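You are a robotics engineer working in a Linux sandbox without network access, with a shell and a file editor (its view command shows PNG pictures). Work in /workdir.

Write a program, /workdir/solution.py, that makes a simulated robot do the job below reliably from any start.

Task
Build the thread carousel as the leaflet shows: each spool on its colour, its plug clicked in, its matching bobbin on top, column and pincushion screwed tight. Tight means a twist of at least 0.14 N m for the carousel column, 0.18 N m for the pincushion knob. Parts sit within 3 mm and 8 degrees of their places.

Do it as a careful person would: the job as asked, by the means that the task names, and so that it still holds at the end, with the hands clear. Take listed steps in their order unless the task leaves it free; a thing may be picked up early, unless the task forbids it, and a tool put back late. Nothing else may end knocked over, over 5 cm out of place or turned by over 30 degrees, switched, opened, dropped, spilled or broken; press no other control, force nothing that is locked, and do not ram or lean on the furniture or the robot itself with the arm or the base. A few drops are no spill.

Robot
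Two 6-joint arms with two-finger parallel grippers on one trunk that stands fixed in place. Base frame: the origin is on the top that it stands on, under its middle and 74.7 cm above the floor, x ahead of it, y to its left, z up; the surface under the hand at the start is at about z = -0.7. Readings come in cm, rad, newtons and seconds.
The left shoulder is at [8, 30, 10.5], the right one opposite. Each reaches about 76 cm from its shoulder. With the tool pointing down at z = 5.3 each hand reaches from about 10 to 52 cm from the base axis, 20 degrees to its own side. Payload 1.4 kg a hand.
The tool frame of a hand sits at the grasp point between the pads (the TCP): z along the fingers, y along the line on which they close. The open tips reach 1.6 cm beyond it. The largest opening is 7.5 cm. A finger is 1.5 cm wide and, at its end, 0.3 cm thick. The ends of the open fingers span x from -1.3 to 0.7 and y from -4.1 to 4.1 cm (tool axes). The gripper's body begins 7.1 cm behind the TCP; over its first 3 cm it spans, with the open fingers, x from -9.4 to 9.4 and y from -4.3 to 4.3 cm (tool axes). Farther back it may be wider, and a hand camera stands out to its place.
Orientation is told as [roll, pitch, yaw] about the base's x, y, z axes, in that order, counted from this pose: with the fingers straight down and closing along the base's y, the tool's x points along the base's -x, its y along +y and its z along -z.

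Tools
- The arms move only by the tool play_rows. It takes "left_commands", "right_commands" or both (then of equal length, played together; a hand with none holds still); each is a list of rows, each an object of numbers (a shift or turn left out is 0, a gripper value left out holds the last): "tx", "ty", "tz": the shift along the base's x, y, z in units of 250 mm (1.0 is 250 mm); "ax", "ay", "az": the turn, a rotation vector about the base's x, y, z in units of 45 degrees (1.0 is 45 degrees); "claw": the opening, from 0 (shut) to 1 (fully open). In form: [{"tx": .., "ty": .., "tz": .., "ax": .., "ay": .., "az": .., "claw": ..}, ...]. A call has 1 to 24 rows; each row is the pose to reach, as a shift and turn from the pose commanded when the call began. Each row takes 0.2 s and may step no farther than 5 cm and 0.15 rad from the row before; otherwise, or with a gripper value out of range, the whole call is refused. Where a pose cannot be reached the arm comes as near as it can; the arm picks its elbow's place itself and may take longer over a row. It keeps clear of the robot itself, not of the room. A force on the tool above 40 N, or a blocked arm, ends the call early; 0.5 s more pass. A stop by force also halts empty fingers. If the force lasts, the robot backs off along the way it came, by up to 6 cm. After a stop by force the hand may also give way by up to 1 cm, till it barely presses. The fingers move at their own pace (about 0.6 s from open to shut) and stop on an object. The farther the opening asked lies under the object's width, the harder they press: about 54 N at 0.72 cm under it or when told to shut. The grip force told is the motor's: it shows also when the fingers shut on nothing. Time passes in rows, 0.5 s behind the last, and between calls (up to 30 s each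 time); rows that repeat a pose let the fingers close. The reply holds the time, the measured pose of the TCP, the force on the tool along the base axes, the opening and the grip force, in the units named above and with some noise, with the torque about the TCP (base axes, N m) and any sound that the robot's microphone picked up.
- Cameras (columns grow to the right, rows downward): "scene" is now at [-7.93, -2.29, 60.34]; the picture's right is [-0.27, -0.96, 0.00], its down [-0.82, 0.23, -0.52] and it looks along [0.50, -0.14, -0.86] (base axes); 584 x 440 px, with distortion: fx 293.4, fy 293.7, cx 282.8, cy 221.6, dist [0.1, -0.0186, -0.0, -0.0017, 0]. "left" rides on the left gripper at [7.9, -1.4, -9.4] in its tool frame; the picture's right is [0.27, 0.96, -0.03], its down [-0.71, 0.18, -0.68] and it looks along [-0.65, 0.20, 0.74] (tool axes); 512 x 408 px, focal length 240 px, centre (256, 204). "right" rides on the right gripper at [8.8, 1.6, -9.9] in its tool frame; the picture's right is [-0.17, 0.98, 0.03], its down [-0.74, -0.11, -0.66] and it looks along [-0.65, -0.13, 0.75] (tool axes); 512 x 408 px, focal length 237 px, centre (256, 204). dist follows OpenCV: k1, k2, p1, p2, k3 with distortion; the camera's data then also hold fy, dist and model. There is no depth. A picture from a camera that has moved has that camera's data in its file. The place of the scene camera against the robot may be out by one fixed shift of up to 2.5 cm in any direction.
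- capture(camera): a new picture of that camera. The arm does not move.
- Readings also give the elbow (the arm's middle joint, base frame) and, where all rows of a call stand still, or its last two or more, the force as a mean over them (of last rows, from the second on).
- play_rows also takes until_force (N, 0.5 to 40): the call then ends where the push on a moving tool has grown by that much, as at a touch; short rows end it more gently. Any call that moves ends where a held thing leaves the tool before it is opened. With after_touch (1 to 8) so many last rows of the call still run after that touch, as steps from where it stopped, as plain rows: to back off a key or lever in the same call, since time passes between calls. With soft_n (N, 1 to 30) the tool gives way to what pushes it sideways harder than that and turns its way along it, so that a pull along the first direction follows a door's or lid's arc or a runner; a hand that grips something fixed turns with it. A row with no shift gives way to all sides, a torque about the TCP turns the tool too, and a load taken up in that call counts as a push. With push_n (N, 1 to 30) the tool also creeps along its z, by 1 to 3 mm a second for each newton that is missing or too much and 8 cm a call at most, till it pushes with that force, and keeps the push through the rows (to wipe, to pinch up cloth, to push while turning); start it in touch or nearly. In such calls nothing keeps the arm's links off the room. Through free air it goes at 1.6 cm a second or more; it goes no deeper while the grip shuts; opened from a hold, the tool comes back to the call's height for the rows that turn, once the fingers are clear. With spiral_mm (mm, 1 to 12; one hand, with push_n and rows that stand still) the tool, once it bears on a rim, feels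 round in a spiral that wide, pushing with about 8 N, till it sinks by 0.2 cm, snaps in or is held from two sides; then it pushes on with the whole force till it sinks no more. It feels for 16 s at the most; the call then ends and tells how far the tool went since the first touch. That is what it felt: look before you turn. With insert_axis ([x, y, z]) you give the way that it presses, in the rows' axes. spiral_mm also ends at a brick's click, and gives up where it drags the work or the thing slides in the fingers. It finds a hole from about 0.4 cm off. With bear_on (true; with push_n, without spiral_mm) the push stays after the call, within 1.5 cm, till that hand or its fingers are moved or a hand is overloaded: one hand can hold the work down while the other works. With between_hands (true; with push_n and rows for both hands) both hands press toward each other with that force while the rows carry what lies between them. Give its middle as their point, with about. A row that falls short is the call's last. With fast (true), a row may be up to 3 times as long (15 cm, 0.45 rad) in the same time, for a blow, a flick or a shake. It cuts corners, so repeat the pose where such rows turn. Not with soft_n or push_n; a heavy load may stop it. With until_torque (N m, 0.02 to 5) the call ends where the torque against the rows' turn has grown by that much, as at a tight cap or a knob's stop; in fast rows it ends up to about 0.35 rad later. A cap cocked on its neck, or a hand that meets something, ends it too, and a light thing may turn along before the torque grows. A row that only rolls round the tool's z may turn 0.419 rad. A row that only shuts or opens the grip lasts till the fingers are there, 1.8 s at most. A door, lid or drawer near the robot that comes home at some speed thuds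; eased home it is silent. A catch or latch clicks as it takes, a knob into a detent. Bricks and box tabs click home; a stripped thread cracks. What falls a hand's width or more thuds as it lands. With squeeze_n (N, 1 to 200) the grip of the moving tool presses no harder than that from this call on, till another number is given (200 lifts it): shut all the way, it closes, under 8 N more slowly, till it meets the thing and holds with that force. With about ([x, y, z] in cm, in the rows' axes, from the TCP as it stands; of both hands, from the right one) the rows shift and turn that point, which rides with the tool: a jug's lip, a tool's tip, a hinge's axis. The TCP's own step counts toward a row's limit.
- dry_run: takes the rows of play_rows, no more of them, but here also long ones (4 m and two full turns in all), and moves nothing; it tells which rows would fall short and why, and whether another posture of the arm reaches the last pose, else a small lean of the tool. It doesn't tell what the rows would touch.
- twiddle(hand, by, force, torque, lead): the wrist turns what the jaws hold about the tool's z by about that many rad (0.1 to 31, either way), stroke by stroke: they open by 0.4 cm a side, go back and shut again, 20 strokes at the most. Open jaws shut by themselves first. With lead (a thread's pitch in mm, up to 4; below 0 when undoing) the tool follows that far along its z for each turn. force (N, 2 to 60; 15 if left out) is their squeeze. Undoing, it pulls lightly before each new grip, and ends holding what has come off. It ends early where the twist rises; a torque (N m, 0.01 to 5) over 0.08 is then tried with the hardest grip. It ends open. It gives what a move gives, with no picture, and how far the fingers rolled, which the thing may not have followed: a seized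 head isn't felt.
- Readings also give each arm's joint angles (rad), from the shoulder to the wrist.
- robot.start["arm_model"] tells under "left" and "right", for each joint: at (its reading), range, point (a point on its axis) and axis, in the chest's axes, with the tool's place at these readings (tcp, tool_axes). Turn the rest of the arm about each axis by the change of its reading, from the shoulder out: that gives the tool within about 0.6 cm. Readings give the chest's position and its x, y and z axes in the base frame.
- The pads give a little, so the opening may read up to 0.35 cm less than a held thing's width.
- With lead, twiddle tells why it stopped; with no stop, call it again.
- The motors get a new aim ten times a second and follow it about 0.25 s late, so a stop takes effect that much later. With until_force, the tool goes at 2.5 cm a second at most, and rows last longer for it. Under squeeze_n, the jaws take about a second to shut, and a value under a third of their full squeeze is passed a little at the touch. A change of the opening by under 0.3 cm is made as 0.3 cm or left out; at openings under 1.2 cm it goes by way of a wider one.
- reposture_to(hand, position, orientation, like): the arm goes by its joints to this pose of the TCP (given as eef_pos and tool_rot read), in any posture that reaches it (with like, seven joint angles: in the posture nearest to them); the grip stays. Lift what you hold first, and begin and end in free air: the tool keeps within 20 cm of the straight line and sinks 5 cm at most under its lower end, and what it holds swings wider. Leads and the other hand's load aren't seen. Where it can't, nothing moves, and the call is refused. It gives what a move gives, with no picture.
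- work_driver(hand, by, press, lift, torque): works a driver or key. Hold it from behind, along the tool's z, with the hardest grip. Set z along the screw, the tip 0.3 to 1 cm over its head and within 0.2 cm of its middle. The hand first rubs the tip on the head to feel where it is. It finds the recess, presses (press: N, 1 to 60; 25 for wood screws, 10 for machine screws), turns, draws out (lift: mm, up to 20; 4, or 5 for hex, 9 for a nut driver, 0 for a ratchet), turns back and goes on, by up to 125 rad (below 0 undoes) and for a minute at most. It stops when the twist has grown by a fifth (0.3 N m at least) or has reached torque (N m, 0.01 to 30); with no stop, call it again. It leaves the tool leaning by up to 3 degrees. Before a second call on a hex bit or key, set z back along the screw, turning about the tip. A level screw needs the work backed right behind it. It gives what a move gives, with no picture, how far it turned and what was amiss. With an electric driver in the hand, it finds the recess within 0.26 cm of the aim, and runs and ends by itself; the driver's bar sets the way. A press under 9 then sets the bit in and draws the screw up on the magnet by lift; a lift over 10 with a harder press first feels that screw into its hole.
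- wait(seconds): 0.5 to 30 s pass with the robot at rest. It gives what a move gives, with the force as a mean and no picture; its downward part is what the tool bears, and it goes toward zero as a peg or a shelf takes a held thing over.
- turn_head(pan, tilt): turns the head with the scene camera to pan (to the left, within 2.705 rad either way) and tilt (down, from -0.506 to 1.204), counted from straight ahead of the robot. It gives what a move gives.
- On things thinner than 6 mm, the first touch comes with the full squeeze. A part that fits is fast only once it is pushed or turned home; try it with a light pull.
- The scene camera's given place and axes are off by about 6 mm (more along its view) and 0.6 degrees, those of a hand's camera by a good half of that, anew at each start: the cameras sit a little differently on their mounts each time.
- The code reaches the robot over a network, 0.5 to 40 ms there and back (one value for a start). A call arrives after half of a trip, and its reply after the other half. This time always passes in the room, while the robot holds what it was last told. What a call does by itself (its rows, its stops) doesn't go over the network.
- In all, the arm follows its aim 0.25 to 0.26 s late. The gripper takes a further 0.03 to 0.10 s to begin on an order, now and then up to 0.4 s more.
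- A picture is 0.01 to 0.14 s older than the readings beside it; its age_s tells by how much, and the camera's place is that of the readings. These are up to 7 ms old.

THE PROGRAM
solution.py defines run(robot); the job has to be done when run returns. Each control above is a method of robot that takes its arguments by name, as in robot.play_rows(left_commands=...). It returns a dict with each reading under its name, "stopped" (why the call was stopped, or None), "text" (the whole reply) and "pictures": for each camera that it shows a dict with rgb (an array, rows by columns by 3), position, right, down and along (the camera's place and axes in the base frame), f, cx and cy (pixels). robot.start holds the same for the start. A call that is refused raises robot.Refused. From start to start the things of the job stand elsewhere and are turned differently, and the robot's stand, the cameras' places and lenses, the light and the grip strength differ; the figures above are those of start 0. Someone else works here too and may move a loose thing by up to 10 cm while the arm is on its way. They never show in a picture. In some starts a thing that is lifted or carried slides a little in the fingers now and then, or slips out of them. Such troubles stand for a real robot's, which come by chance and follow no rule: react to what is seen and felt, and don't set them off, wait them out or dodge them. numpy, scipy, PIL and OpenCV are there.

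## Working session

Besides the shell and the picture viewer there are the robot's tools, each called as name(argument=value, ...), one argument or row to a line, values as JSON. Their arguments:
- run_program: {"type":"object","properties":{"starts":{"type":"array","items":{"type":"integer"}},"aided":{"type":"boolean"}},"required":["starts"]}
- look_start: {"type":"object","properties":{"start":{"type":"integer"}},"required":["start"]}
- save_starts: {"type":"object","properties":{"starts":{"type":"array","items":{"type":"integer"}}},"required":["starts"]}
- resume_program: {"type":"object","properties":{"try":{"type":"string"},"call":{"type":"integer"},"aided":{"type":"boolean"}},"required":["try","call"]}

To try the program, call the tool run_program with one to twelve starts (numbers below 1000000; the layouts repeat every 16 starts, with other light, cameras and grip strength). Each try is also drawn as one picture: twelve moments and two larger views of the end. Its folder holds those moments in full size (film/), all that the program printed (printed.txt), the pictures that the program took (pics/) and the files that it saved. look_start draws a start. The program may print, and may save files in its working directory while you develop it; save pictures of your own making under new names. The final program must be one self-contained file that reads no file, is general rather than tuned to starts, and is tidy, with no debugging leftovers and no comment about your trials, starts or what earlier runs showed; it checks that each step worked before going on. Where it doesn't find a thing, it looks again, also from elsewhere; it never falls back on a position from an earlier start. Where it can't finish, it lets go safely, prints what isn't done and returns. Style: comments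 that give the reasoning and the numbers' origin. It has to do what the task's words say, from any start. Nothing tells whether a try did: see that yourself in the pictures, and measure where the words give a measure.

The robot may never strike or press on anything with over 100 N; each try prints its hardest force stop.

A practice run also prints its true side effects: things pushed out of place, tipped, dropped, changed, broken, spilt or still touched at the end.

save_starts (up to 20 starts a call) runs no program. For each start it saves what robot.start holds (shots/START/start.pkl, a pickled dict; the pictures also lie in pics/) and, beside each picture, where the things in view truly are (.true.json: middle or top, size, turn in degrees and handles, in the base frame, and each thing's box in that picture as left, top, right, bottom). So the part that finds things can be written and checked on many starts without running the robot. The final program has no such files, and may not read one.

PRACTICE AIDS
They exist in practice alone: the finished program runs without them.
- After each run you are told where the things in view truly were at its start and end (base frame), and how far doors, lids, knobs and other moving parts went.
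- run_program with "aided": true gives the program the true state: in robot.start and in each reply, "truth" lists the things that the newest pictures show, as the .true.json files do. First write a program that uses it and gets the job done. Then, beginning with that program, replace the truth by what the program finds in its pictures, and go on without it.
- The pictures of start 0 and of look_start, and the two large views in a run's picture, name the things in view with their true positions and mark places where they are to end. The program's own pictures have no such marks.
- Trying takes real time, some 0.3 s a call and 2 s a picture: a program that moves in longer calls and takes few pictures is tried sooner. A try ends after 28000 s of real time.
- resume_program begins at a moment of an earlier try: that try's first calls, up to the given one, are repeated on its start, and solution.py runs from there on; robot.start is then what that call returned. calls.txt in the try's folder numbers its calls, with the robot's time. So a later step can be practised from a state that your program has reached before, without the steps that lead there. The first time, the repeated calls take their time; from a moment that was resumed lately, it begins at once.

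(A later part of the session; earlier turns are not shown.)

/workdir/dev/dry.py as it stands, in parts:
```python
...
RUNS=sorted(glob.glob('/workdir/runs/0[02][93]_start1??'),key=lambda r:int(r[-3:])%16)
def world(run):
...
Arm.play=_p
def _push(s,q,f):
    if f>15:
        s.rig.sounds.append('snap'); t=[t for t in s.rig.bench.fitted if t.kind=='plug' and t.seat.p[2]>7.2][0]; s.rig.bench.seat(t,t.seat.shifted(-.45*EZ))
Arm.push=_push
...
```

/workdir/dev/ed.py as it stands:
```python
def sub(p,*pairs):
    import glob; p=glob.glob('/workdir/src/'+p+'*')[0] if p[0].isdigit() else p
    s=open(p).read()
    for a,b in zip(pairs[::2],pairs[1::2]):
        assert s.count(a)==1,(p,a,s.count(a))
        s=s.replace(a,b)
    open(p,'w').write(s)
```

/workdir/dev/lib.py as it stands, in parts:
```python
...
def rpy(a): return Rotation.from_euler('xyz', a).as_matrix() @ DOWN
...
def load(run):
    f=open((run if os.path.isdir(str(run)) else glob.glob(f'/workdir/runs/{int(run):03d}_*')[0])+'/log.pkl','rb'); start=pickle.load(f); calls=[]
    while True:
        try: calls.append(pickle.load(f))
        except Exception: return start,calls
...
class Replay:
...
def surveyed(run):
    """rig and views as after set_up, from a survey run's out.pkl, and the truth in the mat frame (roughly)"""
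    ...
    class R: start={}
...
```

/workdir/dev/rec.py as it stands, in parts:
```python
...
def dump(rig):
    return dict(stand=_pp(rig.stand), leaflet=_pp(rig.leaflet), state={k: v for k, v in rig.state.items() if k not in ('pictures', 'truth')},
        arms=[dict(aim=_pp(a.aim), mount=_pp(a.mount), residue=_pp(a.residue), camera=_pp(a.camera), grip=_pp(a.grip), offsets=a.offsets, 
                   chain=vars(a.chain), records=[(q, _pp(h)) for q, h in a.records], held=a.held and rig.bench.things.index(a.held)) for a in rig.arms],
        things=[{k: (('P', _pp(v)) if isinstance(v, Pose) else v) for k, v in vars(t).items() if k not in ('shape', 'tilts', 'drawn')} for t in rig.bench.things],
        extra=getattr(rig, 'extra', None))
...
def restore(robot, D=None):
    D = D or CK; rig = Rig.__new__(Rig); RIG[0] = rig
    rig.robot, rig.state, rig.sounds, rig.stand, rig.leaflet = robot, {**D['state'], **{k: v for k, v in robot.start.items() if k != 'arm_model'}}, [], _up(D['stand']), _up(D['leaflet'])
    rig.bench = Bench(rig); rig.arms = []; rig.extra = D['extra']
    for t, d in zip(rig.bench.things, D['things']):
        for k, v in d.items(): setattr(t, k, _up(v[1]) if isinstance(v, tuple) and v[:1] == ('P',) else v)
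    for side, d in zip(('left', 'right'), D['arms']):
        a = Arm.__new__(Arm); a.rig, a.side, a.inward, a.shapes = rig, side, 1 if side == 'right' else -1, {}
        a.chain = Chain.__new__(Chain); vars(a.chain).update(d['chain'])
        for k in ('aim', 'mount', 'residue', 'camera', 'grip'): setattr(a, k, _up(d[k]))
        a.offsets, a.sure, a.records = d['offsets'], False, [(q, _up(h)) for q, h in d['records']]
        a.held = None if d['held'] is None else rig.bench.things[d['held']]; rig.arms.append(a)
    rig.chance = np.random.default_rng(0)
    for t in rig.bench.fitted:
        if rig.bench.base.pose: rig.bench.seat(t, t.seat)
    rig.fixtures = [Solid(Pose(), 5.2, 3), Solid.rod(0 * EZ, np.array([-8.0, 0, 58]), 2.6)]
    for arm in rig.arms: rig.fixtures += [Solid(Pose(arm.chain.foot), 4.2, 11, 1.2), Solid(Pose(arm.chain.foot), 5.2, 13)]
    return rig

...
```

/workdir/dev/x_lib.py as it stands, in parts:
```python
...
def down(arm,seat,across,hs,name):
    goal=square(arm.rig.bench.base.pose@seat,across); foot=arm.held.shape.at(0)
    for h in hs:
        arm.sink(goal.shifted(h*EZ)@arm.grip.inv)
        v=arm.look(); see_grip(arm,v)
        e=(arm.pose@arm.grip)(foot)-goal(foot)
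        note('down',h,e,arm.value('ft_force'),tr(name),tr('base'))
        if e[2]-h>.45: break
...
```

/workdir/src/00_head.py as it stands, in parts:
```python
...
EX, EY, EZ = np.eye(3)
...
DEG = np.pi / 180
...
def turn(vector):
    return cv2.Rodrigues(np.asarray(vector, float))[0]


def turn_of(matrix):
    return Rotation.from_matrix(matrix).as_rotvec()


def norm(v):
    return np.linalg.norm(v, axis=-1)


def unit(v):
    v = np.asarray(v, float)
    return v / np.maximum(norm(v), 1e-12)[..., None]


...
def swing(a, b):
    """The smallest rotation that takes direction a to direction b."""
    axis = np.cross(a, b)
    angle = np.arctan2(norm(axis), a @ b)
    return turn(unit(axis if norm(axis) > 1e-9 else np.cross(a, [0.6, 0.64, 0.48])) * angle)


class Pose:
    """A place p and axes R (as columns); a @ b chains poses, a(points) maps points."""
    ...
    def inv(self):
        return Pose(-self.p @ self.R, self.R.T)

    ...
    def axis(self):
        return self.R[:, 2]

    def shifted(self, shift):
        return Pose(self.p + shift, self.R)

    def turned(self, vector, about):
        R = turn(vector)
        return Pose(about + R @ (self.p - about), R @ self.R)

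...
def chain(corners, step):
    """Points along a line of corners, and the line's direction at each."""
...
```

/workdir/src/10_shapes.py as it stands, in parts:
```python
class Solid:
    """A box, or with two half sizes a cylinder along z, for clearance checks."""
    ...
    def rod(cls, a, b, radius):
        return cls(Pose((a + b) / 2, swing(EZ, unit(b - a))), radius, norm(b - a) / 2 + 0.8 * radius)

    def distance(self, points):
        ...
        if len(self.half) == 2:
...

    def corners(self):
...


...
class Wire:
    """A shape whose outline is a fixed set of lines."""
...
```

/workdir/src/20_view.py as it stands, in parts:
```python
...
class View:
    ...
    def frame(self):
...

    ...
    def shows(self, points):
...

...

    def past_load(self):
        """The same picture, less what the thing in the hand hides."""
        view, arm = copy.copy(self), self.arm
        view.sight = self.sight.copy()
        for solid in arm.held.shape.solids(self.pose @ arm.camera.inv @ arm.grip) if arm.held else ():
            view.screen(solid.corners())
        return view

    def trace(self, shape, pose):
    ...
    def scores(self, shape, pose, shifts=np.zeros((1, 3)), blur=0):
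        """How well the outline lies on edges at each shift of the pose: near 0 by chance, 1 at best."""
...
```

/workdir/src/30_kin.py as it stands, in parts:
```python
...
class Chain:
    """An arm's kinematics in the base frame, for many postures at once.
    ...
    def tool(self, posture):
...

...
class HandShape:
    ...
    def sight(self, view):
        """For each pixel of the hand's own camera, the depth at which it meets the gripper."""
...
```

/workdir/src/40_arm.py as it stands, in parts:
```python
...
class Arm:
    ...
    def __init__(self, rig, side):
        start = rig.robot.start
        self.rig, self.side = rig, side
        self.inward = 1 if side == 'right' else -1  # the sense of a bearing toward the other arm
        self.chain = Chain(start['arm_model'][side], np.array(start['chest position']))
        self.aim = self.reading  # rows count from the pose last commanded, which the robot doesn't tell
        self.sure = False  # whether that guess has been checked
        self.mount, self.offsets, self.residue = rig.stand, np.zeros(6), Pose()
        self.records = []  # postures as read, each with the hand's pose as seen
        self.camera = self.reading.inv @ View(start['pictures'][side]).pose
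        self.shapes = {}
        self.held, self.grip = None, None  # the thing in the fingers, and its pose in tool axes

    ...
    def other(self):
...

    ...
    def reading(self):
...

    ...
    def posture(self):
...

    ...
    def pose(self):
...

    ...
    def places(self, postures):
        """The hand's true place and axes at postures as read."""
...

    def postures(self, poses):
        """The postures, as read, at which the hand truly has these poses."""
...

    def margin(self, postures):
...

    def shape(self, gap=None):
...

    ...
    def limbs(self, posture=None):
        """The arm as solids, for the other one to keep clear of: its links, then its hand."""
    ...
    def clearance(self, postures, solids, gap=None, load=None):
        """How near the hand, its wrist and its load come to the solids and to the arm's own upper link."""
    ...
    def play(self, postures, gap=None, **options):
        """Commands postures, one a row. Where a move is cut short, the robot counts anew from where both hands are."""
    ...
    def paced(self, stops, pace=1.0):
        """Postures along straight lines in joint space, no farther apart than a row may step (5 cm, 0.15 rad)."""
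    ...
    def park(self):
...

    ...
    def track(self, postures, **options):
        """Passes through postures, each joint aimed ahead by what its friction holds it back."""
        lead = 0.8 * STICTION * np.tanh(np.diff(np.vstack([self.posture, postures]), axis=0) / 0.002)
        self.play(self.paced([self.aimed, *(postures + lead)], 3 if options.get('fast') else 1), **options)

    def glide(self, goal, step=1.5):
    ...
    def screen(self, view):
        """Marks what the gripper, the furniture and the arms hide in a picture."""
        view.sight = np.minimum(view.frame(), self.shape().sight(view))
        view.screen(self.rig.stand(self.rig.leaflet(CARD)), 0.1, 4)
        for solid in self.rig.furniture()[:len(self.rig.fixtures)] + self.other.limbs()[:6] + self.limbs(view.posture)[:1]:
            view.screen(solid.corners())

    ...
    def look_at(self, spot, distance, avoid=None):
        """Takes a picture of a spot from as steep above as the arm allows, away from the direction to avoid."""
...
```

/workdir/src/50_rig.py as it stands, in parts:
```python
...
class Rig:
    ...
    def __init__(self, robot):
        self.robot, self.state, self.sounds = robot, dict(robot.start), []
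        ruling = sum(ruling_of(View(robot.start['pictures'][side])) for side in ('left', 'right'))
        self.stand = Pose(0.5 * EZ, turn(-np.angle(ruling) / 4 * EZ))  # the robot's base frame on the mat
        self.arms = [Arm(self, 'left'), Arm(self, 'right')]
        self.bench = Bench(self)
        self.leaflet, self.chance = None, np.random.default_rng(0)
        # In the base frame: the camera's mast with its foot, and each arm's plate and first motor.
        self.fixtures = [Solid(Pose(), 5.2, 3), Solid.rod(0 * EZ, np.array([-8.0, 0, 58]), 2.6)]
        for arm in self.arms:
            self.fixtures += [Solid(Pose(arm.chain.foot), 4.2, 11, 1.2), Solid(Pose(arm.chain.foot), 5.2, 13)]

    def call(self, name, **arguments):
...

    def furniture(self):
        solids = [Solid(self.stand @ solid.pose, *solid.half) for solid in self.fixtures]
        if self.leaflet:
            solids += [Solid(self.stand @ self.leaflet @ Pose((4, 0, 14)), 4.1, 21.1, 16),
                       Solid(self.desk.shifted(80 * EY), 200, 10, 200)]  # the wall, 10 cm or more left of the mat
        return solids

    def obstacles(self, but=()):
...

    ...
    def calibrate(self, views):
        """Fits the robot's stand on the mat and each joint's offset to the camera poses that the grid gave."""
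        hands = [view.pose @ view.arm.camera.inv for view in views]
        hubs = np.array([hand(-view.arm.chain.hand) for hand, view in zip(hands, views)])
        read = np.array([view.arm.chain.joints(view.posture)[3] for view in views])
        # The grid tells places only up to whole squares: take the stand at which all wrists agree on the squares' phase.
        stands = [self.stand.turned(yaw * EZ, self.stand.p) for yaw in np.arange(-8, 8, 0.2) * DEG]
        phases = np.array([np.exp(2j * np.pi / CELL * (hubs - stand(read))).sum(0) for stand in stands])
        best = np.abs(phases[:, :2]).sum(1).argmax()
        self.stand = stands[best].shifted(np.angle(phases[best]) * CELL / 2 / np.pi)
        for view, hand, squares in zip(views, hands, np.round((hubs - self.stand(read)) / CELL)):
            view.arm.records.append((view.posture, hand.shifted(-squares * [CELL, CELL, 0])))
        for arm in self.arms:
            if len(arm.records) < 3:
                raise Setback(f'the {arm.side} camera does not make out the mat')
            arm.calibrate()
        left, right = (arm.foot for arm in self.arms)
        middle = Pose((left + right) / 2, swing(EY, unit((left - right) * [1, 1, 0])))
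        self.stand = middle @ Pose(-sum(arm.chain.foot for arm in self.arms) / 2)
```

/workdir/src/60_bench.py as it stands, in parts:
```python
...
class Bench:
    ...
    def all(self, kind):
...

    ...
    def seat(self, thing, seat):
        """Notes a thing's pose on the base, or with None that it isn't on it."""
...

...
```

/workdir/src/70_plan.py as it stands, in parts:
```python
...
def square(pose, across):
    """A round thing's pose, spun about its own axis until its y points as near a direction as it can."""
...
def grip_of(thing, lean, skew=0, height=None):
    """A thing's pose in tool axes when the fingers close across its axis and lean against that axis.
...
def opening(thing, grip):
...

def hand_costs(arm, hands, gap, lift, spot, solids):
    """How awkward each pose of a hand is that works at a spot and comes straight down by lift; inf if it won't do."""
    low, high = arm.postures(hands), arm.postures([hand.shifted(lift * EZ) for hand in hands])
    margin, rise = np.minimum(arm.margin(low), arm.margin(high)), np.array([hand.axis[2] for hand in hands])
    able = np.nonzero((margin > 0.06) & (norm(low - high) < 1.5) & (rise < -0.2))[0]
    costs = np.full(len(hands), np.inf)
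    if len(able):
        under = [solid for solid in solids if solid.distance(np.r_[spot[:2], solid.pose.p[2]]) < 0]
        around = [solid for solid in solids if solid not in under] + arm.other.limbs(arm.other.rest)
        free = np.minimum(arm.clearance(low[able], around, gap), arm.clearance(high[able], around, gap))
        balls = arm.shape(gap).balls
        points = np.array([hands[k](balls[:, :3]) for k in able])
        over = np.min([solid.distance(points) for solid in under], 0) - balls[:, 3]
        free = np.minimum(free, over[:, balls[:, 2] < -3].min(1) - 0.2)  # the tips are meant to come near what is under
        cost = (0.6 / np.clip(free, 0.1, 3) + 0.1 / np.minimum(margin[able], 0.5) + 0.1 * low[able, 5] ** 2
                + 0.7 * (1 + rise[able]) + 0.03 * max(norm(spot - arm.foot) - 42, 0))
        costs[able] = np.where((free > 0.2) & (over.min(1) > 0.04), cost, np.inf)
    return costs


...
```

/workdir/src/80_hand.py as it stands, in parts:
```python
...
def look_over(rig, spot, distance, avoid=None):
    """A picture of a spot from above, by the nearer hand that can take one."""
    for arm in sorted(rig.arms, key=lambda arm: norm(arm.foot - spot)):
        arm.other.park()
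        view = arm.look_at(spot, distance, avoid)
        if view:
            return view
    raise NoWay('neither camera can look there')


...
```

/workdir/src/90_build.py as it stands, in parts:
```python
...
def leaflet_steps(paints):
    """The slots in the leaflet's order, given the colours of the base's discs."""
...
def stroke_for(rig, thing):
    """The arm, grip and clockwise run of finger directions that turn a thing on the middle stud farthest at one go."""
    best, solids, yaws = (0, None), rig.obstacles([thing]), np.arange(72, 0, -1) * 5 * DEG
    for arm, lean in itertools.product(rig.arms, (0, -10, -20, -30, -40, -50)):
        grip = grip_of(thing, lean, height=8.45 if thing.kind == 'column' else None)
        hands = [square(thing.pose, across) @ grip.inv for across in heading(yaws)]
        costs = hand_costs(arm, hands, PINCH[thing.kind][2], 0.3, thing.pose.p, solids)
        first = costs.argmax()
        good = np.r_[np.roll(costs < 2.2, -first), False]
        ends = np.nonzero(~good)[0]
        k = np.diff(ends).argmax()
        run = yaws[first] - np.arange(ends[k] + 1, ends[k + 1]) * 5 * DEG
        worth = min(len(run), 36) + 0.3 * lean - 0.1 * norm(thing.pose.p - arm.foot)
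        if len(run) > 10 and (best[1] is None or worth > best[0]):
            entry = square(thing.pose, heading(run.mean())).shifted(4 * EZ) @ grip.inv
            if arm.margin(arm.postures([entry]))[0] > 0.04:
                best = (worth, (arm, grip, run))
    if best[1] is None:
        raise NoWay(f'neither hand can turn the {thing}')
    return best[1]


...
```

View /workdir/tmp/m.png

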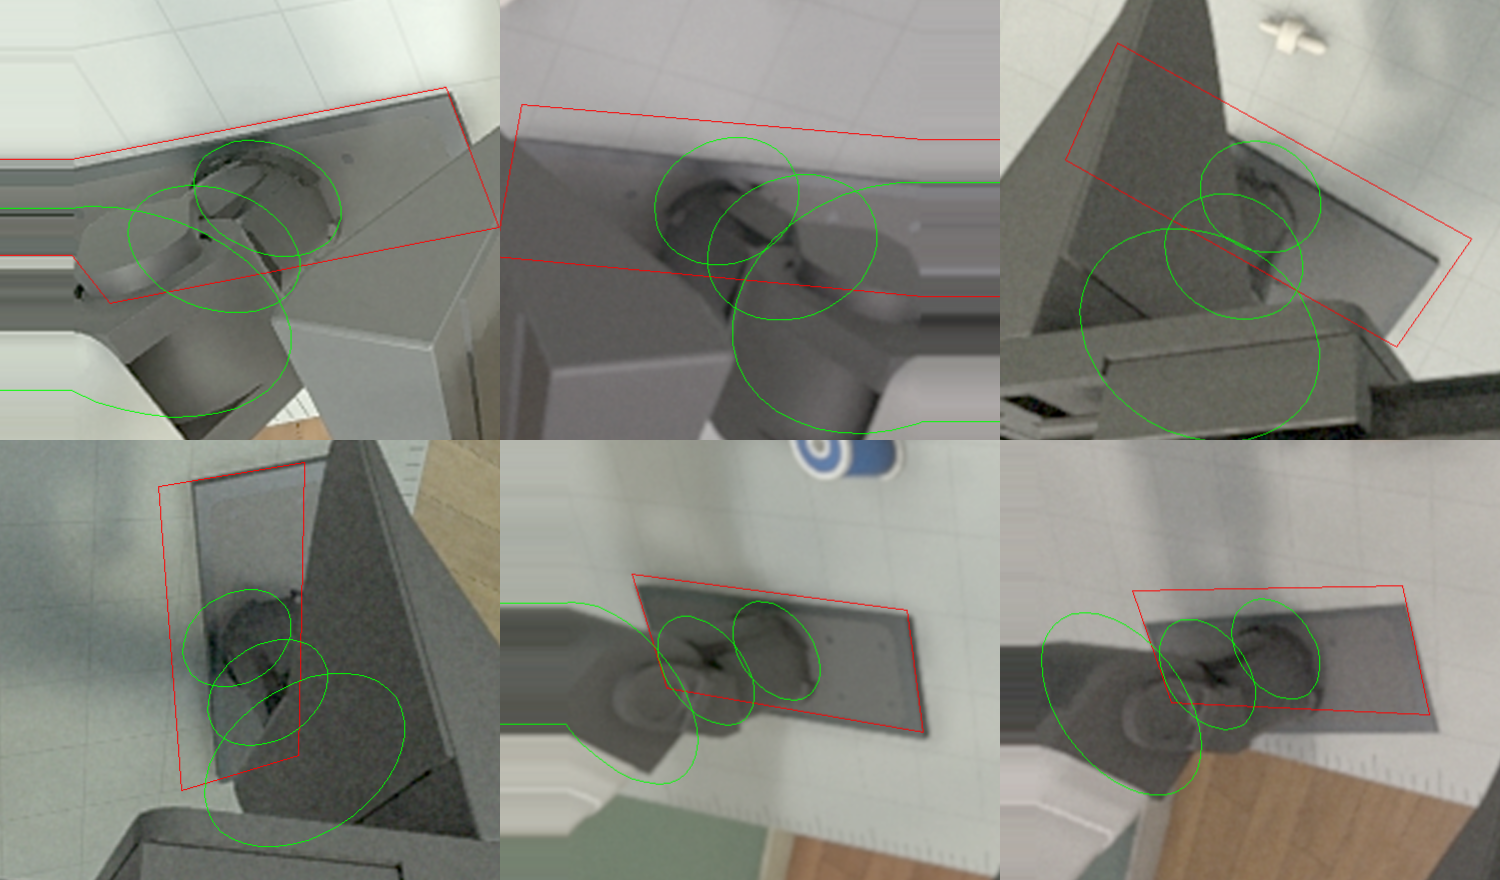

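```bash
cd /workdir && grep -n -A14 -E '^def (align|surveyed)' dev/lib.py | cut -c1-200; cat > tmp/a.py <<'E'
import sys; sys.argv=['x']; __name__='x'
exec(open('/workdir/dev/dry.py').read())
D={}
for run in RUNS:
    rig,views,T=surveyed(run); rig2,_=world(run)
    A=[];Bp=[]
    for t in rig2.bench.things:
        if t.kind in('spool','bobbin','dish','thimble'):
            c=[x for x in (T.values() if isinstance(T,dict) else T) if x['name'].endswith(t.kind) and (t.kind not in('spool','bobbin') or x['name'].startswith(t.paint))]
            if c: A.append(c[0]['centre']); Bp.append(t.pose.p)
    A=np.array(A);Bp=np.array(Bp); a=(A-A.mean(0))@[1,1j,0]; b=(Bp-Bp.mean(0))@[1,1j,0]; R=turn(np.angle((b*a.conj()).sum())*EZ); S=Pose(Bp.mean(0)-R@A.mean(0),R)
    print(run[-3:],'z',round(S.p[2],2),*[(S.inv(a.foot)-a.chain.foot,turn_of(S.R.T@a.mount.R)/DEG,a.offsets/DEG) for a in rig.arms][0],len(rig.arms[0].records),(S.inv(rig.arms[1].foot)-rig.arms[1].chain.foot))
    D[run[-3:]]=(S.p,S.R)
pickle.dump(D,open('tmp/truestand.pkl','wb'))
E
python3 tmp/a.py | sed 's/  */ /g'
```

```text
62:def surveyed(run):
63-    """rig and views as after set_up, from a survey run's out.pkl, and the truth in the mat frame (roughly)"""
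64-    V,P,A=pickle.load(open(run+'/out.pkl','rb')); rp=Replay(run); r=Rig(rp); r.stand=Pose(*P[0])@Pose((-6*('009_' in run),0,0)); r.leaflet=Pose(*P[1])
65-    for a,x in zip(r.arms,A): a.mount=Pose(x[0],x[1]); a.offsets=x[2]; a.camera=Pose(x[3],x[4])
66-    views=[]
67-    for side,pic,p,R,sight in V:
68-        v=View(pic); v.pose=Pose(p,R); v.sight=sight; v.arm=r.arms[side=='right']; v.anchored=True; v.posture=v.arm.postures([v.pose@v.arm.camera.inv])[0]; views.append(v)
69-    T={}
70-    for t in rp.start['truth']+[t for n,k,x in rp.calls if n=='capture' for t in x['truth']]: T[(t['name'],*np.round(np.array(t['centre'])/1.5))]=t
71-    return r,views,list(T.values())
72-def with_rec():
73-    import __main__; exec(open('/workdir/dev/rec.py').read(), vars(__main__))
74-def aims(run, aim0=None):
75-    """per play_rows: side, aim pose, reply"""
76-    start,calls=load(run); aim=aim0 or {s:Pose(start[s+'_eef_pos'],rpy(start[s+'_tool_rot'])) for s in ('left','right')}; out=[]
--
118:def align(rig,T):
119-    """true base frame -> mat frame, from the painted things"""
120-    P=[(np.array(x['centre']),t.pose.p) for t in rig.bench.things if t.pose and t.kind in('spool','bobbin','dish','base') for x in T if x['name'].endswith(t.kind) and (t.kind not in('spool','bobbi
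121-    a,b=map(np.array,zip(*P)); mk=lambda x:rig.stand.turned(x[2]*EZ,0*EZ).shifted([x[0],x[1],0])
122-    return mk(least_squares(lambda x:(mk(x)(a)-b)[:,:2].ravel(),np.zeros(3),loss='cauchy',f_scale=.3).x)
128 z 0.7 [ 0.44 -0.2 -0.27] [-0.14 -1.18 -0.04] [-0.01 0.65 0.02 0.66 -0.15 1.74] 0 [ 1.96 0.33 -0.5 ]
145 z 0.5 [ 0.31 -0.17 -0.16] [ 0.1 -1.13 -0.13] [-0. 0.79 -0.01 0.24 0.44 2.1 ] 0 [-0.13 0.12 -0.05]
130 z 0.4 [ 0.85 0.36 -0.13] [ 0.04 -0.89 0.51] [ 0.01 0.61 0.12 1.94 -1.31 -2.32] 0 [-0.56 0.35 -0.09]
131 z 0.26 [ 1.55 0.52 -0.35] [-0.02 -1.53 0.52] [ 0.01 1.14 0.05 3.42 -2.13 -2.3 ] 0 [-1.41 -0.27 0.04]
148 z 0.25 [-0.4 0.66 -0.22] [ 0.18 -0.86 0.24] [-0. 0.31 -0.16 -0.69 -1.05 -5.88] 0 [ 0.36 0.23 -0.22]
149 z 0.86 [-0.07 -0.31 -0.12] [-0.02 -0.61 -0.15] [-0. 0.34 -0.08 -0.25 0.93 2.63] 0 [ 0.21 -0.08 -0.24]
150 z 0.1 [ 0.1 0.16 -0.16] [ 0.02 -0.15 -0.19] [-0.01 -0.1 -0.23 0.57 0.67 -4.51] 0 [ 1.98 -0.58 -0.41]
151 z 0.01 [ 1.14 0.34 -0.3 ] [-0.22 -0.61 0.06] [-0.01 0.2 -0.09 2.88 -1.05 -1.53] 0 [ 2.37 -0.27 -0.66]
136 z 0.16 [ 0.78 -0.23 -0.33] [-0.22 -1.18 0.46] [ 0.01 0.67 0.14 1.4 -1.3 3.75] 0 [-0.92 -0.27 0.06]
153 z 0.66 [ 0.49 0.11 -0.23] [-0.04 -0.52 -0.01] [-0. 0.09 -0.15 1.3 0.07 -1.75] 0 [ 0.96 -0.24 -0.33]
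139 z 0.6 [-0.22 -0.41 -0.06] [-0.06 -1.11 -0.35] [-0.01 0.93 -0.15 -0.58 1.27 2.34] 0 [ 1.88 -0.5 -0.19]
156 z 0.51 [ 0.55 -0.24 -0.09] [-0.08 -0.29 -0.39] [-0.01 -0.11 -0.12 1.45 1.24 -0.53] 0 [ 1.11 -0.06 -0.26]
141 z 0.7 [ 0.55 0.01 -0.15] [ 0.06 -0.58 0.25] [ 0.01 0.31 -0.07 1.38 -1.33 0.34] 0 [-0.1 -0.13 -0. ]
158 z 0.86 [ 2.19 -0.27 -0.51] [-0.09 -0.7 -0.11] [0.01 0.28 0.11 5.16 1.58 0.96] 0 [ 0.34 -0.08 -0.21]
159 z 0.2 [ 1.61 0.16 -0.35] [ 0.03 -0.88 -0.24] [ 0.01 0.53 0.08 3.67 -0.34 -0.71] 0 [-1.62 0.22 0.09]
```

```bash
cd /workdir && cat > tmp/a.py <<'E'
exec(open('/workdir/dev/lib.py').read())
for run,side in (('runs/023_start158','left'),('runs/023_start151','right'),('runs/023_start159','right'),('runs/023_start149','right')):
    start,calls=load(run); M=start['arm_model'][side]; ch=Chain(M,np.array(start['chest position']))
    print(run,side,'foot',ch.foot,'tcp',np.array(M['tcp'])+start['chest position'],start[side+'_eef_pos'])
    P=[];J=[]
    for n,k,r in calls:
        if n=='play_rows' and side+'_commands' in k and isinstance(r,dict): P.append(Pose(r[side+'_eef_pos'],rpy(r[side+'_tool_rot']))); J.append(np.array(r[side+'_joint angles'])[[0,1,3,4,5,6]])
    P.append(Pose(start[side+'_eef_pos'],rpy(start[side+'_tool_rot'])));J.append(np.array(start[side+'_joint angles'])[[0,1,3,4,5,6]])
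    J=np.array(J); p=np.array([x.p for x in P]); R=np.array([x.R for x in P]); Q=ch.posture(p,R)
    sg=np.sign([np.corrcoef(Q[:,i],J[:,i])[0,1] for i in range(6)])
    f=lambda s:(lambda d:(d-d.mean(0)))(ch.posture(p-s,R)-sg*J).ravel()
    x=least_squares(f,np.zeros(3)); print('  std mrad',(Q-sg*J).std(0)*1000,'shift',x.x,f(x.x).reshape(-1,6).std(0)*1000)
E
python3 tmp/a.py | sed 's/  */ /g'
```

```text
runs/023_start158 left foot [ 5.99 30. 0. ] tcp [39.93 29.47 10.42] [39.95, 29.47, 10.43]
 std mrad [0.67 1.1 1.08 1.12 1.26 0.81] shift [ 0.01 -0. 0.02] [0.65 1.06 1.11 1.09 1.26 0.85]
runs/023_start151 right foot [ 5.97 -30. 0. ] tcp [ 39.91 -29.44 12.58] [39.94, -29.44, 12.55]
 std mrad [1.43 0.96 1.86 1.79 1.19 1.42] shift [0.02 0. 0.11] [1.21 0.63 0.59 1.23 1.15 1.28]
runs/023_start159 right foot [ 6. -29.98 0. ] tcp [ 39.68 -29.5 12.78] [39.67, -29.51, 12.77]
 std mrad [0.73 1.53 2.02 1.74 0.99 1.08] shift [ 0.01 -0.02 -0.2 ] [0.58 1.26 0.87 1.25 0.88 0.97]
runs/023_start149 right foot [ 6.01 -29.98 0. ] tcp [ 39.78 -29.49 12.03] [39.78, -29.52, 12.04]
 std mrad [1.24 0.81 0.84 1.19 0.82 1.11] shift [ 0.01 -0.01 -0.04] [1.2 0.71 0.85 1.14 0.86 1.12]
```

```bash
cd /workdir && cat > tmp/a.py <<'E'
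import sys; sys.argv=['x']; __name__='x'
exec(open('/workdir/dev/dry.py').read())
D=pickle.load(open('tmp/truestand.pkl','rb'))
for run in RUNS:
  if run[-3:] not in ('158','151','159','128','131'): continue
  rig,views,T=surveyed(run); S=Pose(*D[run[-3:]]); start,calls=load(run)
  st=dict(start); reads=[]
  for n,k,r in calls:
    if isinstance(r,dict):
        if n=='capture' and k['camera']!='scene': s=k['camera']; reads.append(Pose(st[s+'_eef_pos'],rpy(st[s+'_tool_rot'])))
        if n=='play_rows': st.update(r)
  for a in rig.arms:
    VR=[(v,r) for v,r in zip(views,reads) if v.arm is a]
    Q=np.array([a.chain.posture(r.p,r.R) for v,r in VR]); H=[v.pose@a.camera.inv for v,r in VR]; sp=np.array([h.p for h in H]); sR=np.array([h.R for h in H])
    def res(x,mode):
        p,R=a.chain.tool(Q+x[:6]*3*DEG)
        if 'm' in mode: p=p+x[6:9]*2
        if 'h' in mode: p=p+R@x[9:12]; R=R@turn(x[12:15]*DEG)
        return np.r_[x,(S(p)-sp).ravel()/.1,turn_of(S.R@R@sR.transpose(0,2,1)).ravel()/.005]
    out=[]
    for mode in ('','m','h'):
        x=least_squares(res,np.zeros(15),args=(mode,)); out.append(f"{mode}:{x.cost:.0f} {x.x[:6]*3} {x.x[6:9]*2 if 'm' in mode else x.x[9:] if mode else ''}")
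    print(run[-3:],a.side,'bear',Q[:,0].min().round(1),Q[:,0].max().round(1),*out)
E
python3 tmp/a.py | sed 's/  */ /g'
```

```text
128 left bear -2.0 -0.4 :35 [-0.38 0.15 0.31 0.06 0.64 1.65] m:32 [-0.27 -0.17 1.36 -0.63 0.6 1.7 ] [ 0.05 -0.18 0.33] h:26 [-0.2 -0.49 0.9 -0.06 -0.2 1.69] [ 0.12 0.3 -0.05 0.38 0.84 0.16]
128 right bear -0.3 1.6 :469 [ 0.55 2.11 -0.99 3.16 -2.71 -4.31] m:64 [ 0.85 0.21 0.44 4.42 -2.44 -3.64] [ 1.52 0.52 -0.22] h:317 [ 2.13 0.46 4.22 -2.62 -5. -3.58] [ 0.88 0.48 -0.47 -2.82 -2.94 -0.44]
131 left bear -1.1 1.2 :315 [ 1.06 1.52 -0.76 2.39 -2.21 -2.04] m:65 [ 0.66 -0.13 0.79 2.7 -2.33 -2.21] [1.15 0.53 0.01] h:245 [ 1. 0.1 -1.57 4.38 1.06 -1.92] [ 0.59 -0.48 0.7 -1.67 3.04 -0.18]
131 right bear -0.3 1.6 :439 [ 0.61 -2.06 1.69 -2.48 0.49 2.67] m:17 [ 0.07 -0.11 0.16 -3.45 0.39 1.98] [-1.57 -0.17 0.14] h:333 [-0.95 -1.24 2.25 -2.24 1.79 1.61] [-0.37 -0.49 -1.13 2.09 1.32 0.22]
151 left bear -1.6 0.3 :187 [ 1. 0.39 -0.02 1.51 -0.92 -0.41] m:19 [-0.04 -0.27 0.28 2.45 -0.89 -1.58] [ 0.94 0.42 -0.09] h:144 [-0.23 0.1 0.71 2.75 0.46 -1.93] [ 0.58 0.55 0.22 -1.2 -1.08 -0.26]
151 right bear -0.3 1.6 :763 [-0.97 1.81 -0.23 2.85 -0.93 1.21] m:46 [ 0.41 0.07 -1.15 6.66 -0.68 2.97] [ 2.13 -0.13 -1.03] h:585 [ 1.39 0.73 1.24 2.65 -6.09 2.99] [-0.06 -0.31 1.01 -0.17 -5.38 0.36]
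158 left bear -0.7 1.2 :519 [-1.03 2.23 -1.21 2.79 1.58 -0.54] m:19 [-0.01 -0.29 1.38 3.93 1.43 1.02] [ 1.96 -0.27 0.07] h:438 [-0.42 0.57 -0.63 5.05 2.15 0.51] [ 0.5 -1.17 0.59 -0.01 0.71 0.15]
158 right bear -0.3 1.6 :19 [-0.09 -0.03 0.1 0.55 -0.27 1.87] m:11 [ 0.13 -0.14 -0.33 1.15 -0.3 2.09] [ 0.19 -0.09 -0.23] h:15 [ 0.2 0.09 -0.32 0.01 -1.31 1.62] [-0.26 0.41 0.25 -0.61 -1.13 0.15]
159 left bear -2.0 0.3 :326 [ 0.68 1.17 -0.46 2.15 0.14 0.57] m:33 [-0.31 -0.16 1.34 2.48 0.05 -0.68] [1.31 0.11 0.19] h:233 [-0.79 0.51 -2.92 1.48 4.67 1.28] [-1.66 -1.07 1.98 3.35 -5.04 0.22]
159 right bear -0.3 1.7 :574 [ 1.94 -2.27 1.91 -3.25 -1.07 0.46] m:26 [ 0.29 -0.09 -0.11 -4.1 -0.74 -1.2 ] [-1.86 0.29 0.1 ] h:408 [-0.88 -1.75 3.12 -6.31 -0.17 -2.2 ] [-1.08 0.01 -1.54 -0.18 0.22 -0.24]
```

```bash
cd /workdir && cat > tmp/a.py <<'E'
import sys; sys.argv=['x']; __name__='x'
exec(open('/workdir/dev/dry.py').read())
D=pickle.load(open('tmp/truestand.pkl','rb')); E=[]; V=[]
for run in RUNS:
  rig,views,T=surveyed(run); S=Pose(*D[run[-3:]])
  E+=[S.inv(a.pose.p)-a.reading.p for a in rig.arms]
  for a in rig.arms:
    for v in views:
        w=copy.copy(v); w.sight=np.minimum(v.frame(),v.arm.shape().sight(v)); w.pose=Pose((S@Pose(a.chain.foot)).p*[1,1,0],S.R).inv@v.pose; V.append((w,S.p[2],run[-3:]))
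print(np.mean(E,0),np.std(E,0),np.abs(E).max(0))
for name,mk,rng in (('front',lambda c:[(c,-10,0),(c,10,0)],np.arange(3,6,.1)),('side',lambda c:[(-3,c,0),(3.5,c,0)],np.arange(10,12.5,.1)),('side-',lambda c:[(-3,-c,0),(3.5,-c,0)],np.arange(10,12.5,.1))):
  for rel in (0,1):
    R=[]
    for z in np.arange(-.4,1.5,.1):
      for c in rng:
        W=Wire([chain(mk(c),.5)],.3); R.append((sum(v.scores(W,Pose((0,0,z+rel*h)))[0] for v,h,_ in V if v.shows(np.array(mk(c),float)).any()),c,z))
    print(name,rel,np.array(sorted(R)[::-1][:3]).ravel())
E
python3 tmp/a.py | sed 's/  */ /g'
```

```text
[-0.11 0.02 0.14] [0.05 0.1 0.07] [0.24 0.24 0.31]
front 0 [92.86 4.2 0.1 92.47 4.2 -0. 91.43 4.2 0.2 ]
front 1 [84.52 4.3 0.1 83.81 4.2 -0.1 83.7 4.2 -0. ]
side 0 [34.78 10.9 -0. 34.55 10.9 -0.1 34.5 11. 0.2 ]
side 1 [39.19 10.9 -0.2 38.72 11. -0.2 37.97 10.9 -0.1 ]
side- 0 [37.82 11.2 0.2 37.75 11.1 0.2 37.1 11.1 0.1 ]
side- 1 [39.6 11. -0.1 39.16 11. -0.2 38.65 11.1 -0.2 ]
```

```bash
cd /workdir && python3 - <<'E'
exec(open('dev/ed.py').read())
sub('50',"""        # In the base frame: the camera's mast with its foot, and each arm's plate and first motor.
        self.fixtures = [Solid(Pose(), 5.2, 3), Solid.rod(0 * EZ, np.array([-8.0, 0, 58]), 2.6)]
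        for arm in self.arms:
            self.fixtures += [Solid(Pose(arm.chain.foot), 4.2, 11, 1.2), Solid(Pose(arm.chain.foot), 5.2, 13)]
""","",
"""    def furniture(self):
        solids = [Solid(self.stand @ solid.pose, *solid.half) for solid in self.fixtures]
""","""    def fixtures(self):
        \"\"\"The head camera's mast with its foot, and each arm's plate, first motor and shoulder.\"\"\"
        solids = [Solid(self.stand, 5.2, 3), Solid.rod(self.stand.p, self.stand((-8, 0, 58)), 2.6)]
        for arm in self.arms:
            plate = self.stand @ Pose(arm.chain.foot - EZ)
            solids += [Solid(plate, 4.25, 11, 1), Solid(plate, 3.7, 7), Solid(Pose(arm.foot + 10 * EZ), 5.3, 4.5)]
        return solids

    def furniture(self):
        solids = self.fixtures()
""",
"""        left, right = (arm.foot for arm in self.arms)
        middle = Pose((left + right) / 2, swing(EY, unit((left - right) * [1, 1, 0])))
        self.stand = middle @ Pose(-sum(arm.chain.foot for arm in self.arms) / 2)
""","""        self.find_stand()

    def find_stand(self):
        \"\"\"In their home postures, the hands are where they are read to within 3 mm; that ties the base frame down.\"\"\"
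        def between(left, right):
            return Pose((left + right) / 2, swing(EY, unit((left - right) * [1, 1, 0])))

        truly = between(*(arm.places(arm.home)[0] for arm in self.arms))
        self.stand = truly @ between(*(arm.chain.tool(arm.home)[0] for arm in self.arms)).inv
""")
sub('40',"self.rig.furniture()[:len(self.rig.fixtures)]","self.rig.fixtures()",
"""        self.aim = self.reading  # rows""","""        self.home = self.posture
        self.aim = self.reading  # rows""",
"""        self.play(self.paced([self.aimed, *(postures + lead)], 3 if options.get('fast') else 1), **options)
""","""        aims = np.clip(postures + lead, self.chain.low, self.chain.high)
        self.play(self.paced([self.aimed, *aims], 3 if options.get('fast') else 1), **options)
""")
sub('dev/rec.py',"""    rig.fixtures = [Solid(Pose(), 5.2, 3), Solid.rod(0 * EZ, np.array([-8.0, 0, 58]), 2.6)]
    for arm in rig.arms: rig.fixtures += [Solid(Pose(arm.chain.foot), 4.2, 11, 1.2), Solid(Pose(arm.chain.foot), 5.2, 13)]
""","")
sub('dev/lib.py',"""a.camera=Pose(x[3],x[4])
""","""a.camera=Pose(x[3],x[4])
    lf=r.stand@r.leaflet; r.find_stand(); r.leaflet=r.stand.inv@lf
""")
sub('20',"""    def past_load(self):
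        \"\"\"The same picture, less what the thing in the hand hides.\"\"\"
        view, arm = copy.copy(self), self.arm
        view.sight = self.sight.copy()
        for solid in arm.held.shape.solids(self.pose @ arm.camera.inv @ arm.grip) if arm.held else ():
            view.screen(solid.corners())
        return view
""","""    def past(self, solids):
        \"\"\"The same picture, less what some solids hide.\"\"\"
        view = copy.copy(self)
        view.sight = self.sight.copy()
        for solid in solids:
            view.screen(solid.corners())
        return view

    def past_load(self):
        arm = self.arm
        return self.past(arm.held.shape.solids(self.pose @ arm.camera.inv @ arm.grip) if arm.held else ())
""")
sub('80',"""    for arm in sorted(rig.arms, key=lambda arm: norm(arm.foot - spot)):
        arm.other.park()
        view = arm.look_at(spot, distance, avoid)
""","""    for arm, more in itertools.product(sorted(rig.arms, key=lambda arm: norm(arm.foot - spot)), (0, 6, 13)):
        arm.other.park()
        view = arm.look_at(spot, distance + more, avoid)
""")
sub('70',"""        cost = (0.6 / np.clip(free, 0.1, 3) + 0.1 / np.minimum(margin[able], 0.5) + 0.1 * low[able, 5] ** 2
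                + 0.7 * (1 + rise[able]) + 0.03 * max(norm(spot - arm.foot) - 42, 0))
""","""        sight = np.array([np.linspace(hands[k](arm.camera.p), spot, 9)[1:-1] for k in able])
        hidden = np.clip(1.2 - np.min([solid.distance(sight) for solid in around], (0, 2)), 0, 1.5)
        cost = (0.6 / np.clip(free, 0.1, 3) + 0.1 / np.minimum(margin[able], 0.5) + 0.1 * low[able, 5] ** 2
                + 0.7 * (1 + rise[able]) + 0.03 * max(norm(spot - arm.foot) - 42, 0) + watched * 2 * hidden)
""","def hand_costs(arm, hands, gap, lift, spot, solids):","def hand_costs(arm, hands, gap, lift, spot, solids, watched=True):")
sub('90',"PINCH[thing.kind][2], 0.3, thing.pose.p, solids)","PINCH[thing.kind][2], 0.3, thing.pose.p, solids, watched=False)")
sub('dev/dry.py',"""def _push(s,q,f):
""","""def _push(s,q,f):
    if f==8: s.play([q])
""")
E
cat > tmp/a.py <<'E'
import sys; sys.argv=['x']; __name__='x'
exec(open('/workdir/dev/dry.py').read())
for run in RUNS:
    L=int(run[-3:])%16
    if L not in (3,8,13): continue
    rig,paints=world(run); B=rig.bench
    for s in leaflet_steps(paints)[:5]: B.seat(next(filter(s.takes,B.things)),s.seat)
    for k in {3:(0,1),8:(0,),13:(3,)}[L]:
        t=B.all('plug')[k]; print('L',L,t.pose.p)
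        solids=rig.obstacles([t])
        for arm in rig.arms:
            res=[]; around=solids[1:]+arm.other.limbs(arm.other.rest)
            for skew in (0,20,-20,45,-45,90):
              for bank in (0,12,-12):
                H=[];K=[]
                for lean in range(-160,161,10):
                  if abs(lean)<20: continue
                  g=grip_of(t,lean,skew)
                  for s in (1,-1):
                    fr=square(t.pose,s*unit(np.cross(EZ,t.pose.axis))); fr=fr.turned(bank*DEG*fr.axis,fr.p)
                    h=fr@g.inv
                    if h.axis[2]<-.2: H.append(h);K.append((skew,bank,lean))
                q=arm.postures(H); q2=arm.postures([h.shifted(3*EZ) for h in H]); m=np.minimum(arm.margin(q),arm.margin(q2))
                gap=opening(t,g)-.3
                c=arm.clearance(q,around,gap); c2=arm.clearance(q2,around,gap); u=arm.clearance(q,solids[:1],gap)
                res+=[(min(c[i],c2[i]),m[i],u[i],K[i]) for i in range(len(H)) if m[i]>.06 and u[i]>-.15]
            res.sort(key=lambda r:-r[0])
            f=lambda R:[f'{r[0]:.1f} m{r[1]:.2f} u{r[2]:.2f} {r[3]}' for r in R[:3] if r[0]>0]
            if f(res): print(' ',arm.side,len(res),f(res),'\n     bank0',f([r for r in res if r[3][1]==0]),'\n     skew0',f([r for r in res if r[3][0]==0]))
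E
python3 tmp/a.py
```

```text
L 3 [ 14.   -19.34   0.85]
  left 30 ['0.1 m0.86 u-0.05 (20, 0, -140)'] 
     bank0 ['0.1 m0.86 u-0.05 (20, 0, -140)'] 
     skew0 []
  right 86 ['0.7 m0.14 u-0.03 (-45, 0, 130)', '0.5 m0.22 u0.02 (-45, 0, 120)', '0.4 m0.12 u-0.03 (-45, 12, 140)'] 
     bank0 ['0.7 m0.14 u-0.03 (-45, 0, 130)', '0.5 m0.22 u0.02 (-45, 0, 120)', '0.4 m0.30 u0.09 (-45, 0, 110)'] 
     skew0 ['0.2 m0.26 u-0.08 (0, -12, 110)']
L 3 [46.59 -2.77  0.85]
  left 35 ['0.3 m0.10 u0.06 (20, 0, 70)', '0.2 m0.07 u-0.12 (-45, 12, -90)', '0.0 m0.13 u-0.13 (-45, 12, -80)'] 
     bank0 ['0.3 m0.10 u0.06 (20, 0, 70)'] 
     skew0 []
  right 80 ['0.5 m0.24 u0.27 (20, 0, -90)', '0.2 m0.44 u0.07 (45, 0, 80)', '0.2 m0.41 u0.15 (20, 0, 80)'] 
     bank0 ['0.5 m0.24 u0.27 (20, 0, -90)', '0.2 m0.44 u0.07 (45, 0, 80)', '0.2 m0.41 u0.15 (20, 0, 80)'] 
     skew0 ['0.0 m0.68 u-0.13 (0, -12, 80)']
L 8 [ 47.1  -49.12   0.85]
  right 16 ['1.7 m0.22 u-0.09 (-20, -12, 100)', '1.7 m0.46 u-0.08 (45, -12, 70)', '1.6 m0.72 u-0.13 (45, -12, 60)'] 
     bank0 ['1.2 m0.14 u-0.09 (45, 0, 60)', '1.1 m0.51 u-0.14 (45, 0, 50)', '0.4 m0.24 u-0.03 (45, 0, -120)'] 
     skew0 []
L 13 [ 13.33 -29.2    0.85]
  right 13 ['0.8 m0.25 u0.03 (20, 0, 140)', '0.6 m0.28 u0.07 (20, 0, 130)'] 
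     bank0 ['0.8 m0.25 u0.03 (20, 0, 140)', '0.6 m0.28 u0.07 (20, 0, 130)'] 
     skew0 []
```

```bash
cd /workdir && sed -n '/^class Solid/,/^class [A-RT-Z]/p' src/*.py | head -48; grep -n -A3 -E '^(PLUG|THIMBLE|DISH|BOBBIN|SPOOL) ' src/10* | cut -c1-170 | grep -v '^--' | head -24; grep -n -A12 'def solids' src/10* | head -14
```

```text
class Solid:
    """A box, or with two half sizes a cylinder along z, for clearance checks."""

    def __init__(self, pose, *half):
        self.pose, self.half = pose, np.array(half, float)

    @classmethod
    def rod(cls, a, b, radius):
        return cls(Pose((a + b) / 2, swing(EZ, unit(b - a))), radius, norm(b - a) / 2 + 0.8 * radius)

    def distance(self, points):
        local = (points - self.pose.p) @ self.pose.R
        if len(self.half) == 2:
            local = np.stack([np.hypot(local[..., 0], local[..., 1]), local[..., 2]], -1)
        over = np.abs(local) - self.half
        return norm(np.maximum(over, 0)) + np.minimum(over.max(-1), 0)

    def corners(self):
        if len(self.half) == 2:
            return self.pose(np.vstack([ring(end * self.half[1] * EZ, self.half[0], 0.4)[0] for end in (1, -1)]))
        return self.pose(np.array(list(itertools.product((1, -1), repeat=3))) * self.half)


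# ---------------------------------------------------------------- the things' shapes
# All sizes are in cm, measured in hand-camera pictures against the mat's grid.

class Wire:
111:SPOOL = Lathe([(1.65, 0), (1.65, 0.33), (1.53, 0.33), (1.53, 4.17), (1.65, 4.17), (1.65, 4.5)],
112-              [(1.65, 0), (1.53, 0.33), (1.65, 4.17), (1.65, 4.5), (1.43, 4.5), (0.62, 4.5), (0.43, 4.5)])
113:BOBBIN = Lathe([(0, 0), (0, 0.09), (0.95, 0.09), (0.95, 1.08), (0, 1.08), (0, 1.17)],  # its flanges are clear
114-               [(0.95, 0.09), (0.95, 1.08), (0.4, 1.08)])
115:PLUG = Lathe([(0.21, 0), (0.35, 0.28), (0.29, 1.44), (0.9, 1.44), (0.9, 2.27), (0.81, 2.4), (0.27, 2.4), (0.27, 3.44),
116-              (0.16, 3.7)], [(0.21, 0), (0.9, 1.44), (0.9, 2.27), (0.16, 3.7)])
117:THIMBLE = Lathe([(0.99, 0), (0.72, 2.0)], [(0.99, 0), (0.72, 2.0)])
118:DISH = Lathe([(2.89, 0), (2.89, 1.4)], [(2.89, 0), (2.89, 1.4), (2.62, 1.4)], hollow=(0.45, 0.4))
119-COLUMN = Lathe([(1.6, 0), (1.6, 0.47), (0.91, 2.4), (1.25, 4.2), (1.25, 7.58), (1.49, 8.36), (1.49, 8.8), (0.36, 8.8),
120-                (0.36, 10.25)], [(1.6, 0), (1.49, 8.8), (0.36, 10.25)])
121-KNOB = Lathe([(1.19, 0), (1.19, 1.71), (2.09, 1.71), (2.09, 2.81), (2.13, 3.1), (2.06, 3.61), (1.85, 4.09), (1.5, 4.48),
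61:    def solids(self, pose):
62-        """One cylinder for each stretch between the profile's shoulders."""
63-        change = np.diff(self.profile, axis=0)
64-        cuts = 1 + np.nonzero((change[:, 1] == 0) & (np.abs(change[:, 0]) > 0.3))[0]
65-        return [Solid(pose @ Pose(EZ * (part[0, 1] + part[-1, 1]) / 2), part[:, 0].max(), np.ptp(part[:, 1]) / 2)
66-                for part in np.split(self.profile, cuts)]
67-
68-    def outline(self, eye, grain):
69-        step = max(2 * grain, (self.height + 2 * self.radius) / 70)
70-        lines = [ring(z * EZ, r, step) for r, z in self.circles]
71-        bearing, away = np.arctan2(eye[1], eye[0]), max(norm(eye[:2]), 1e-6)
72-        for (r0, z0), (r1, z1) in zip(self.profile, self.profile[1:]):
73-            if z1 > z0 and r0 > 0:  # a cone's contour: the two lines along which its face is edge-on to the eye
--
```

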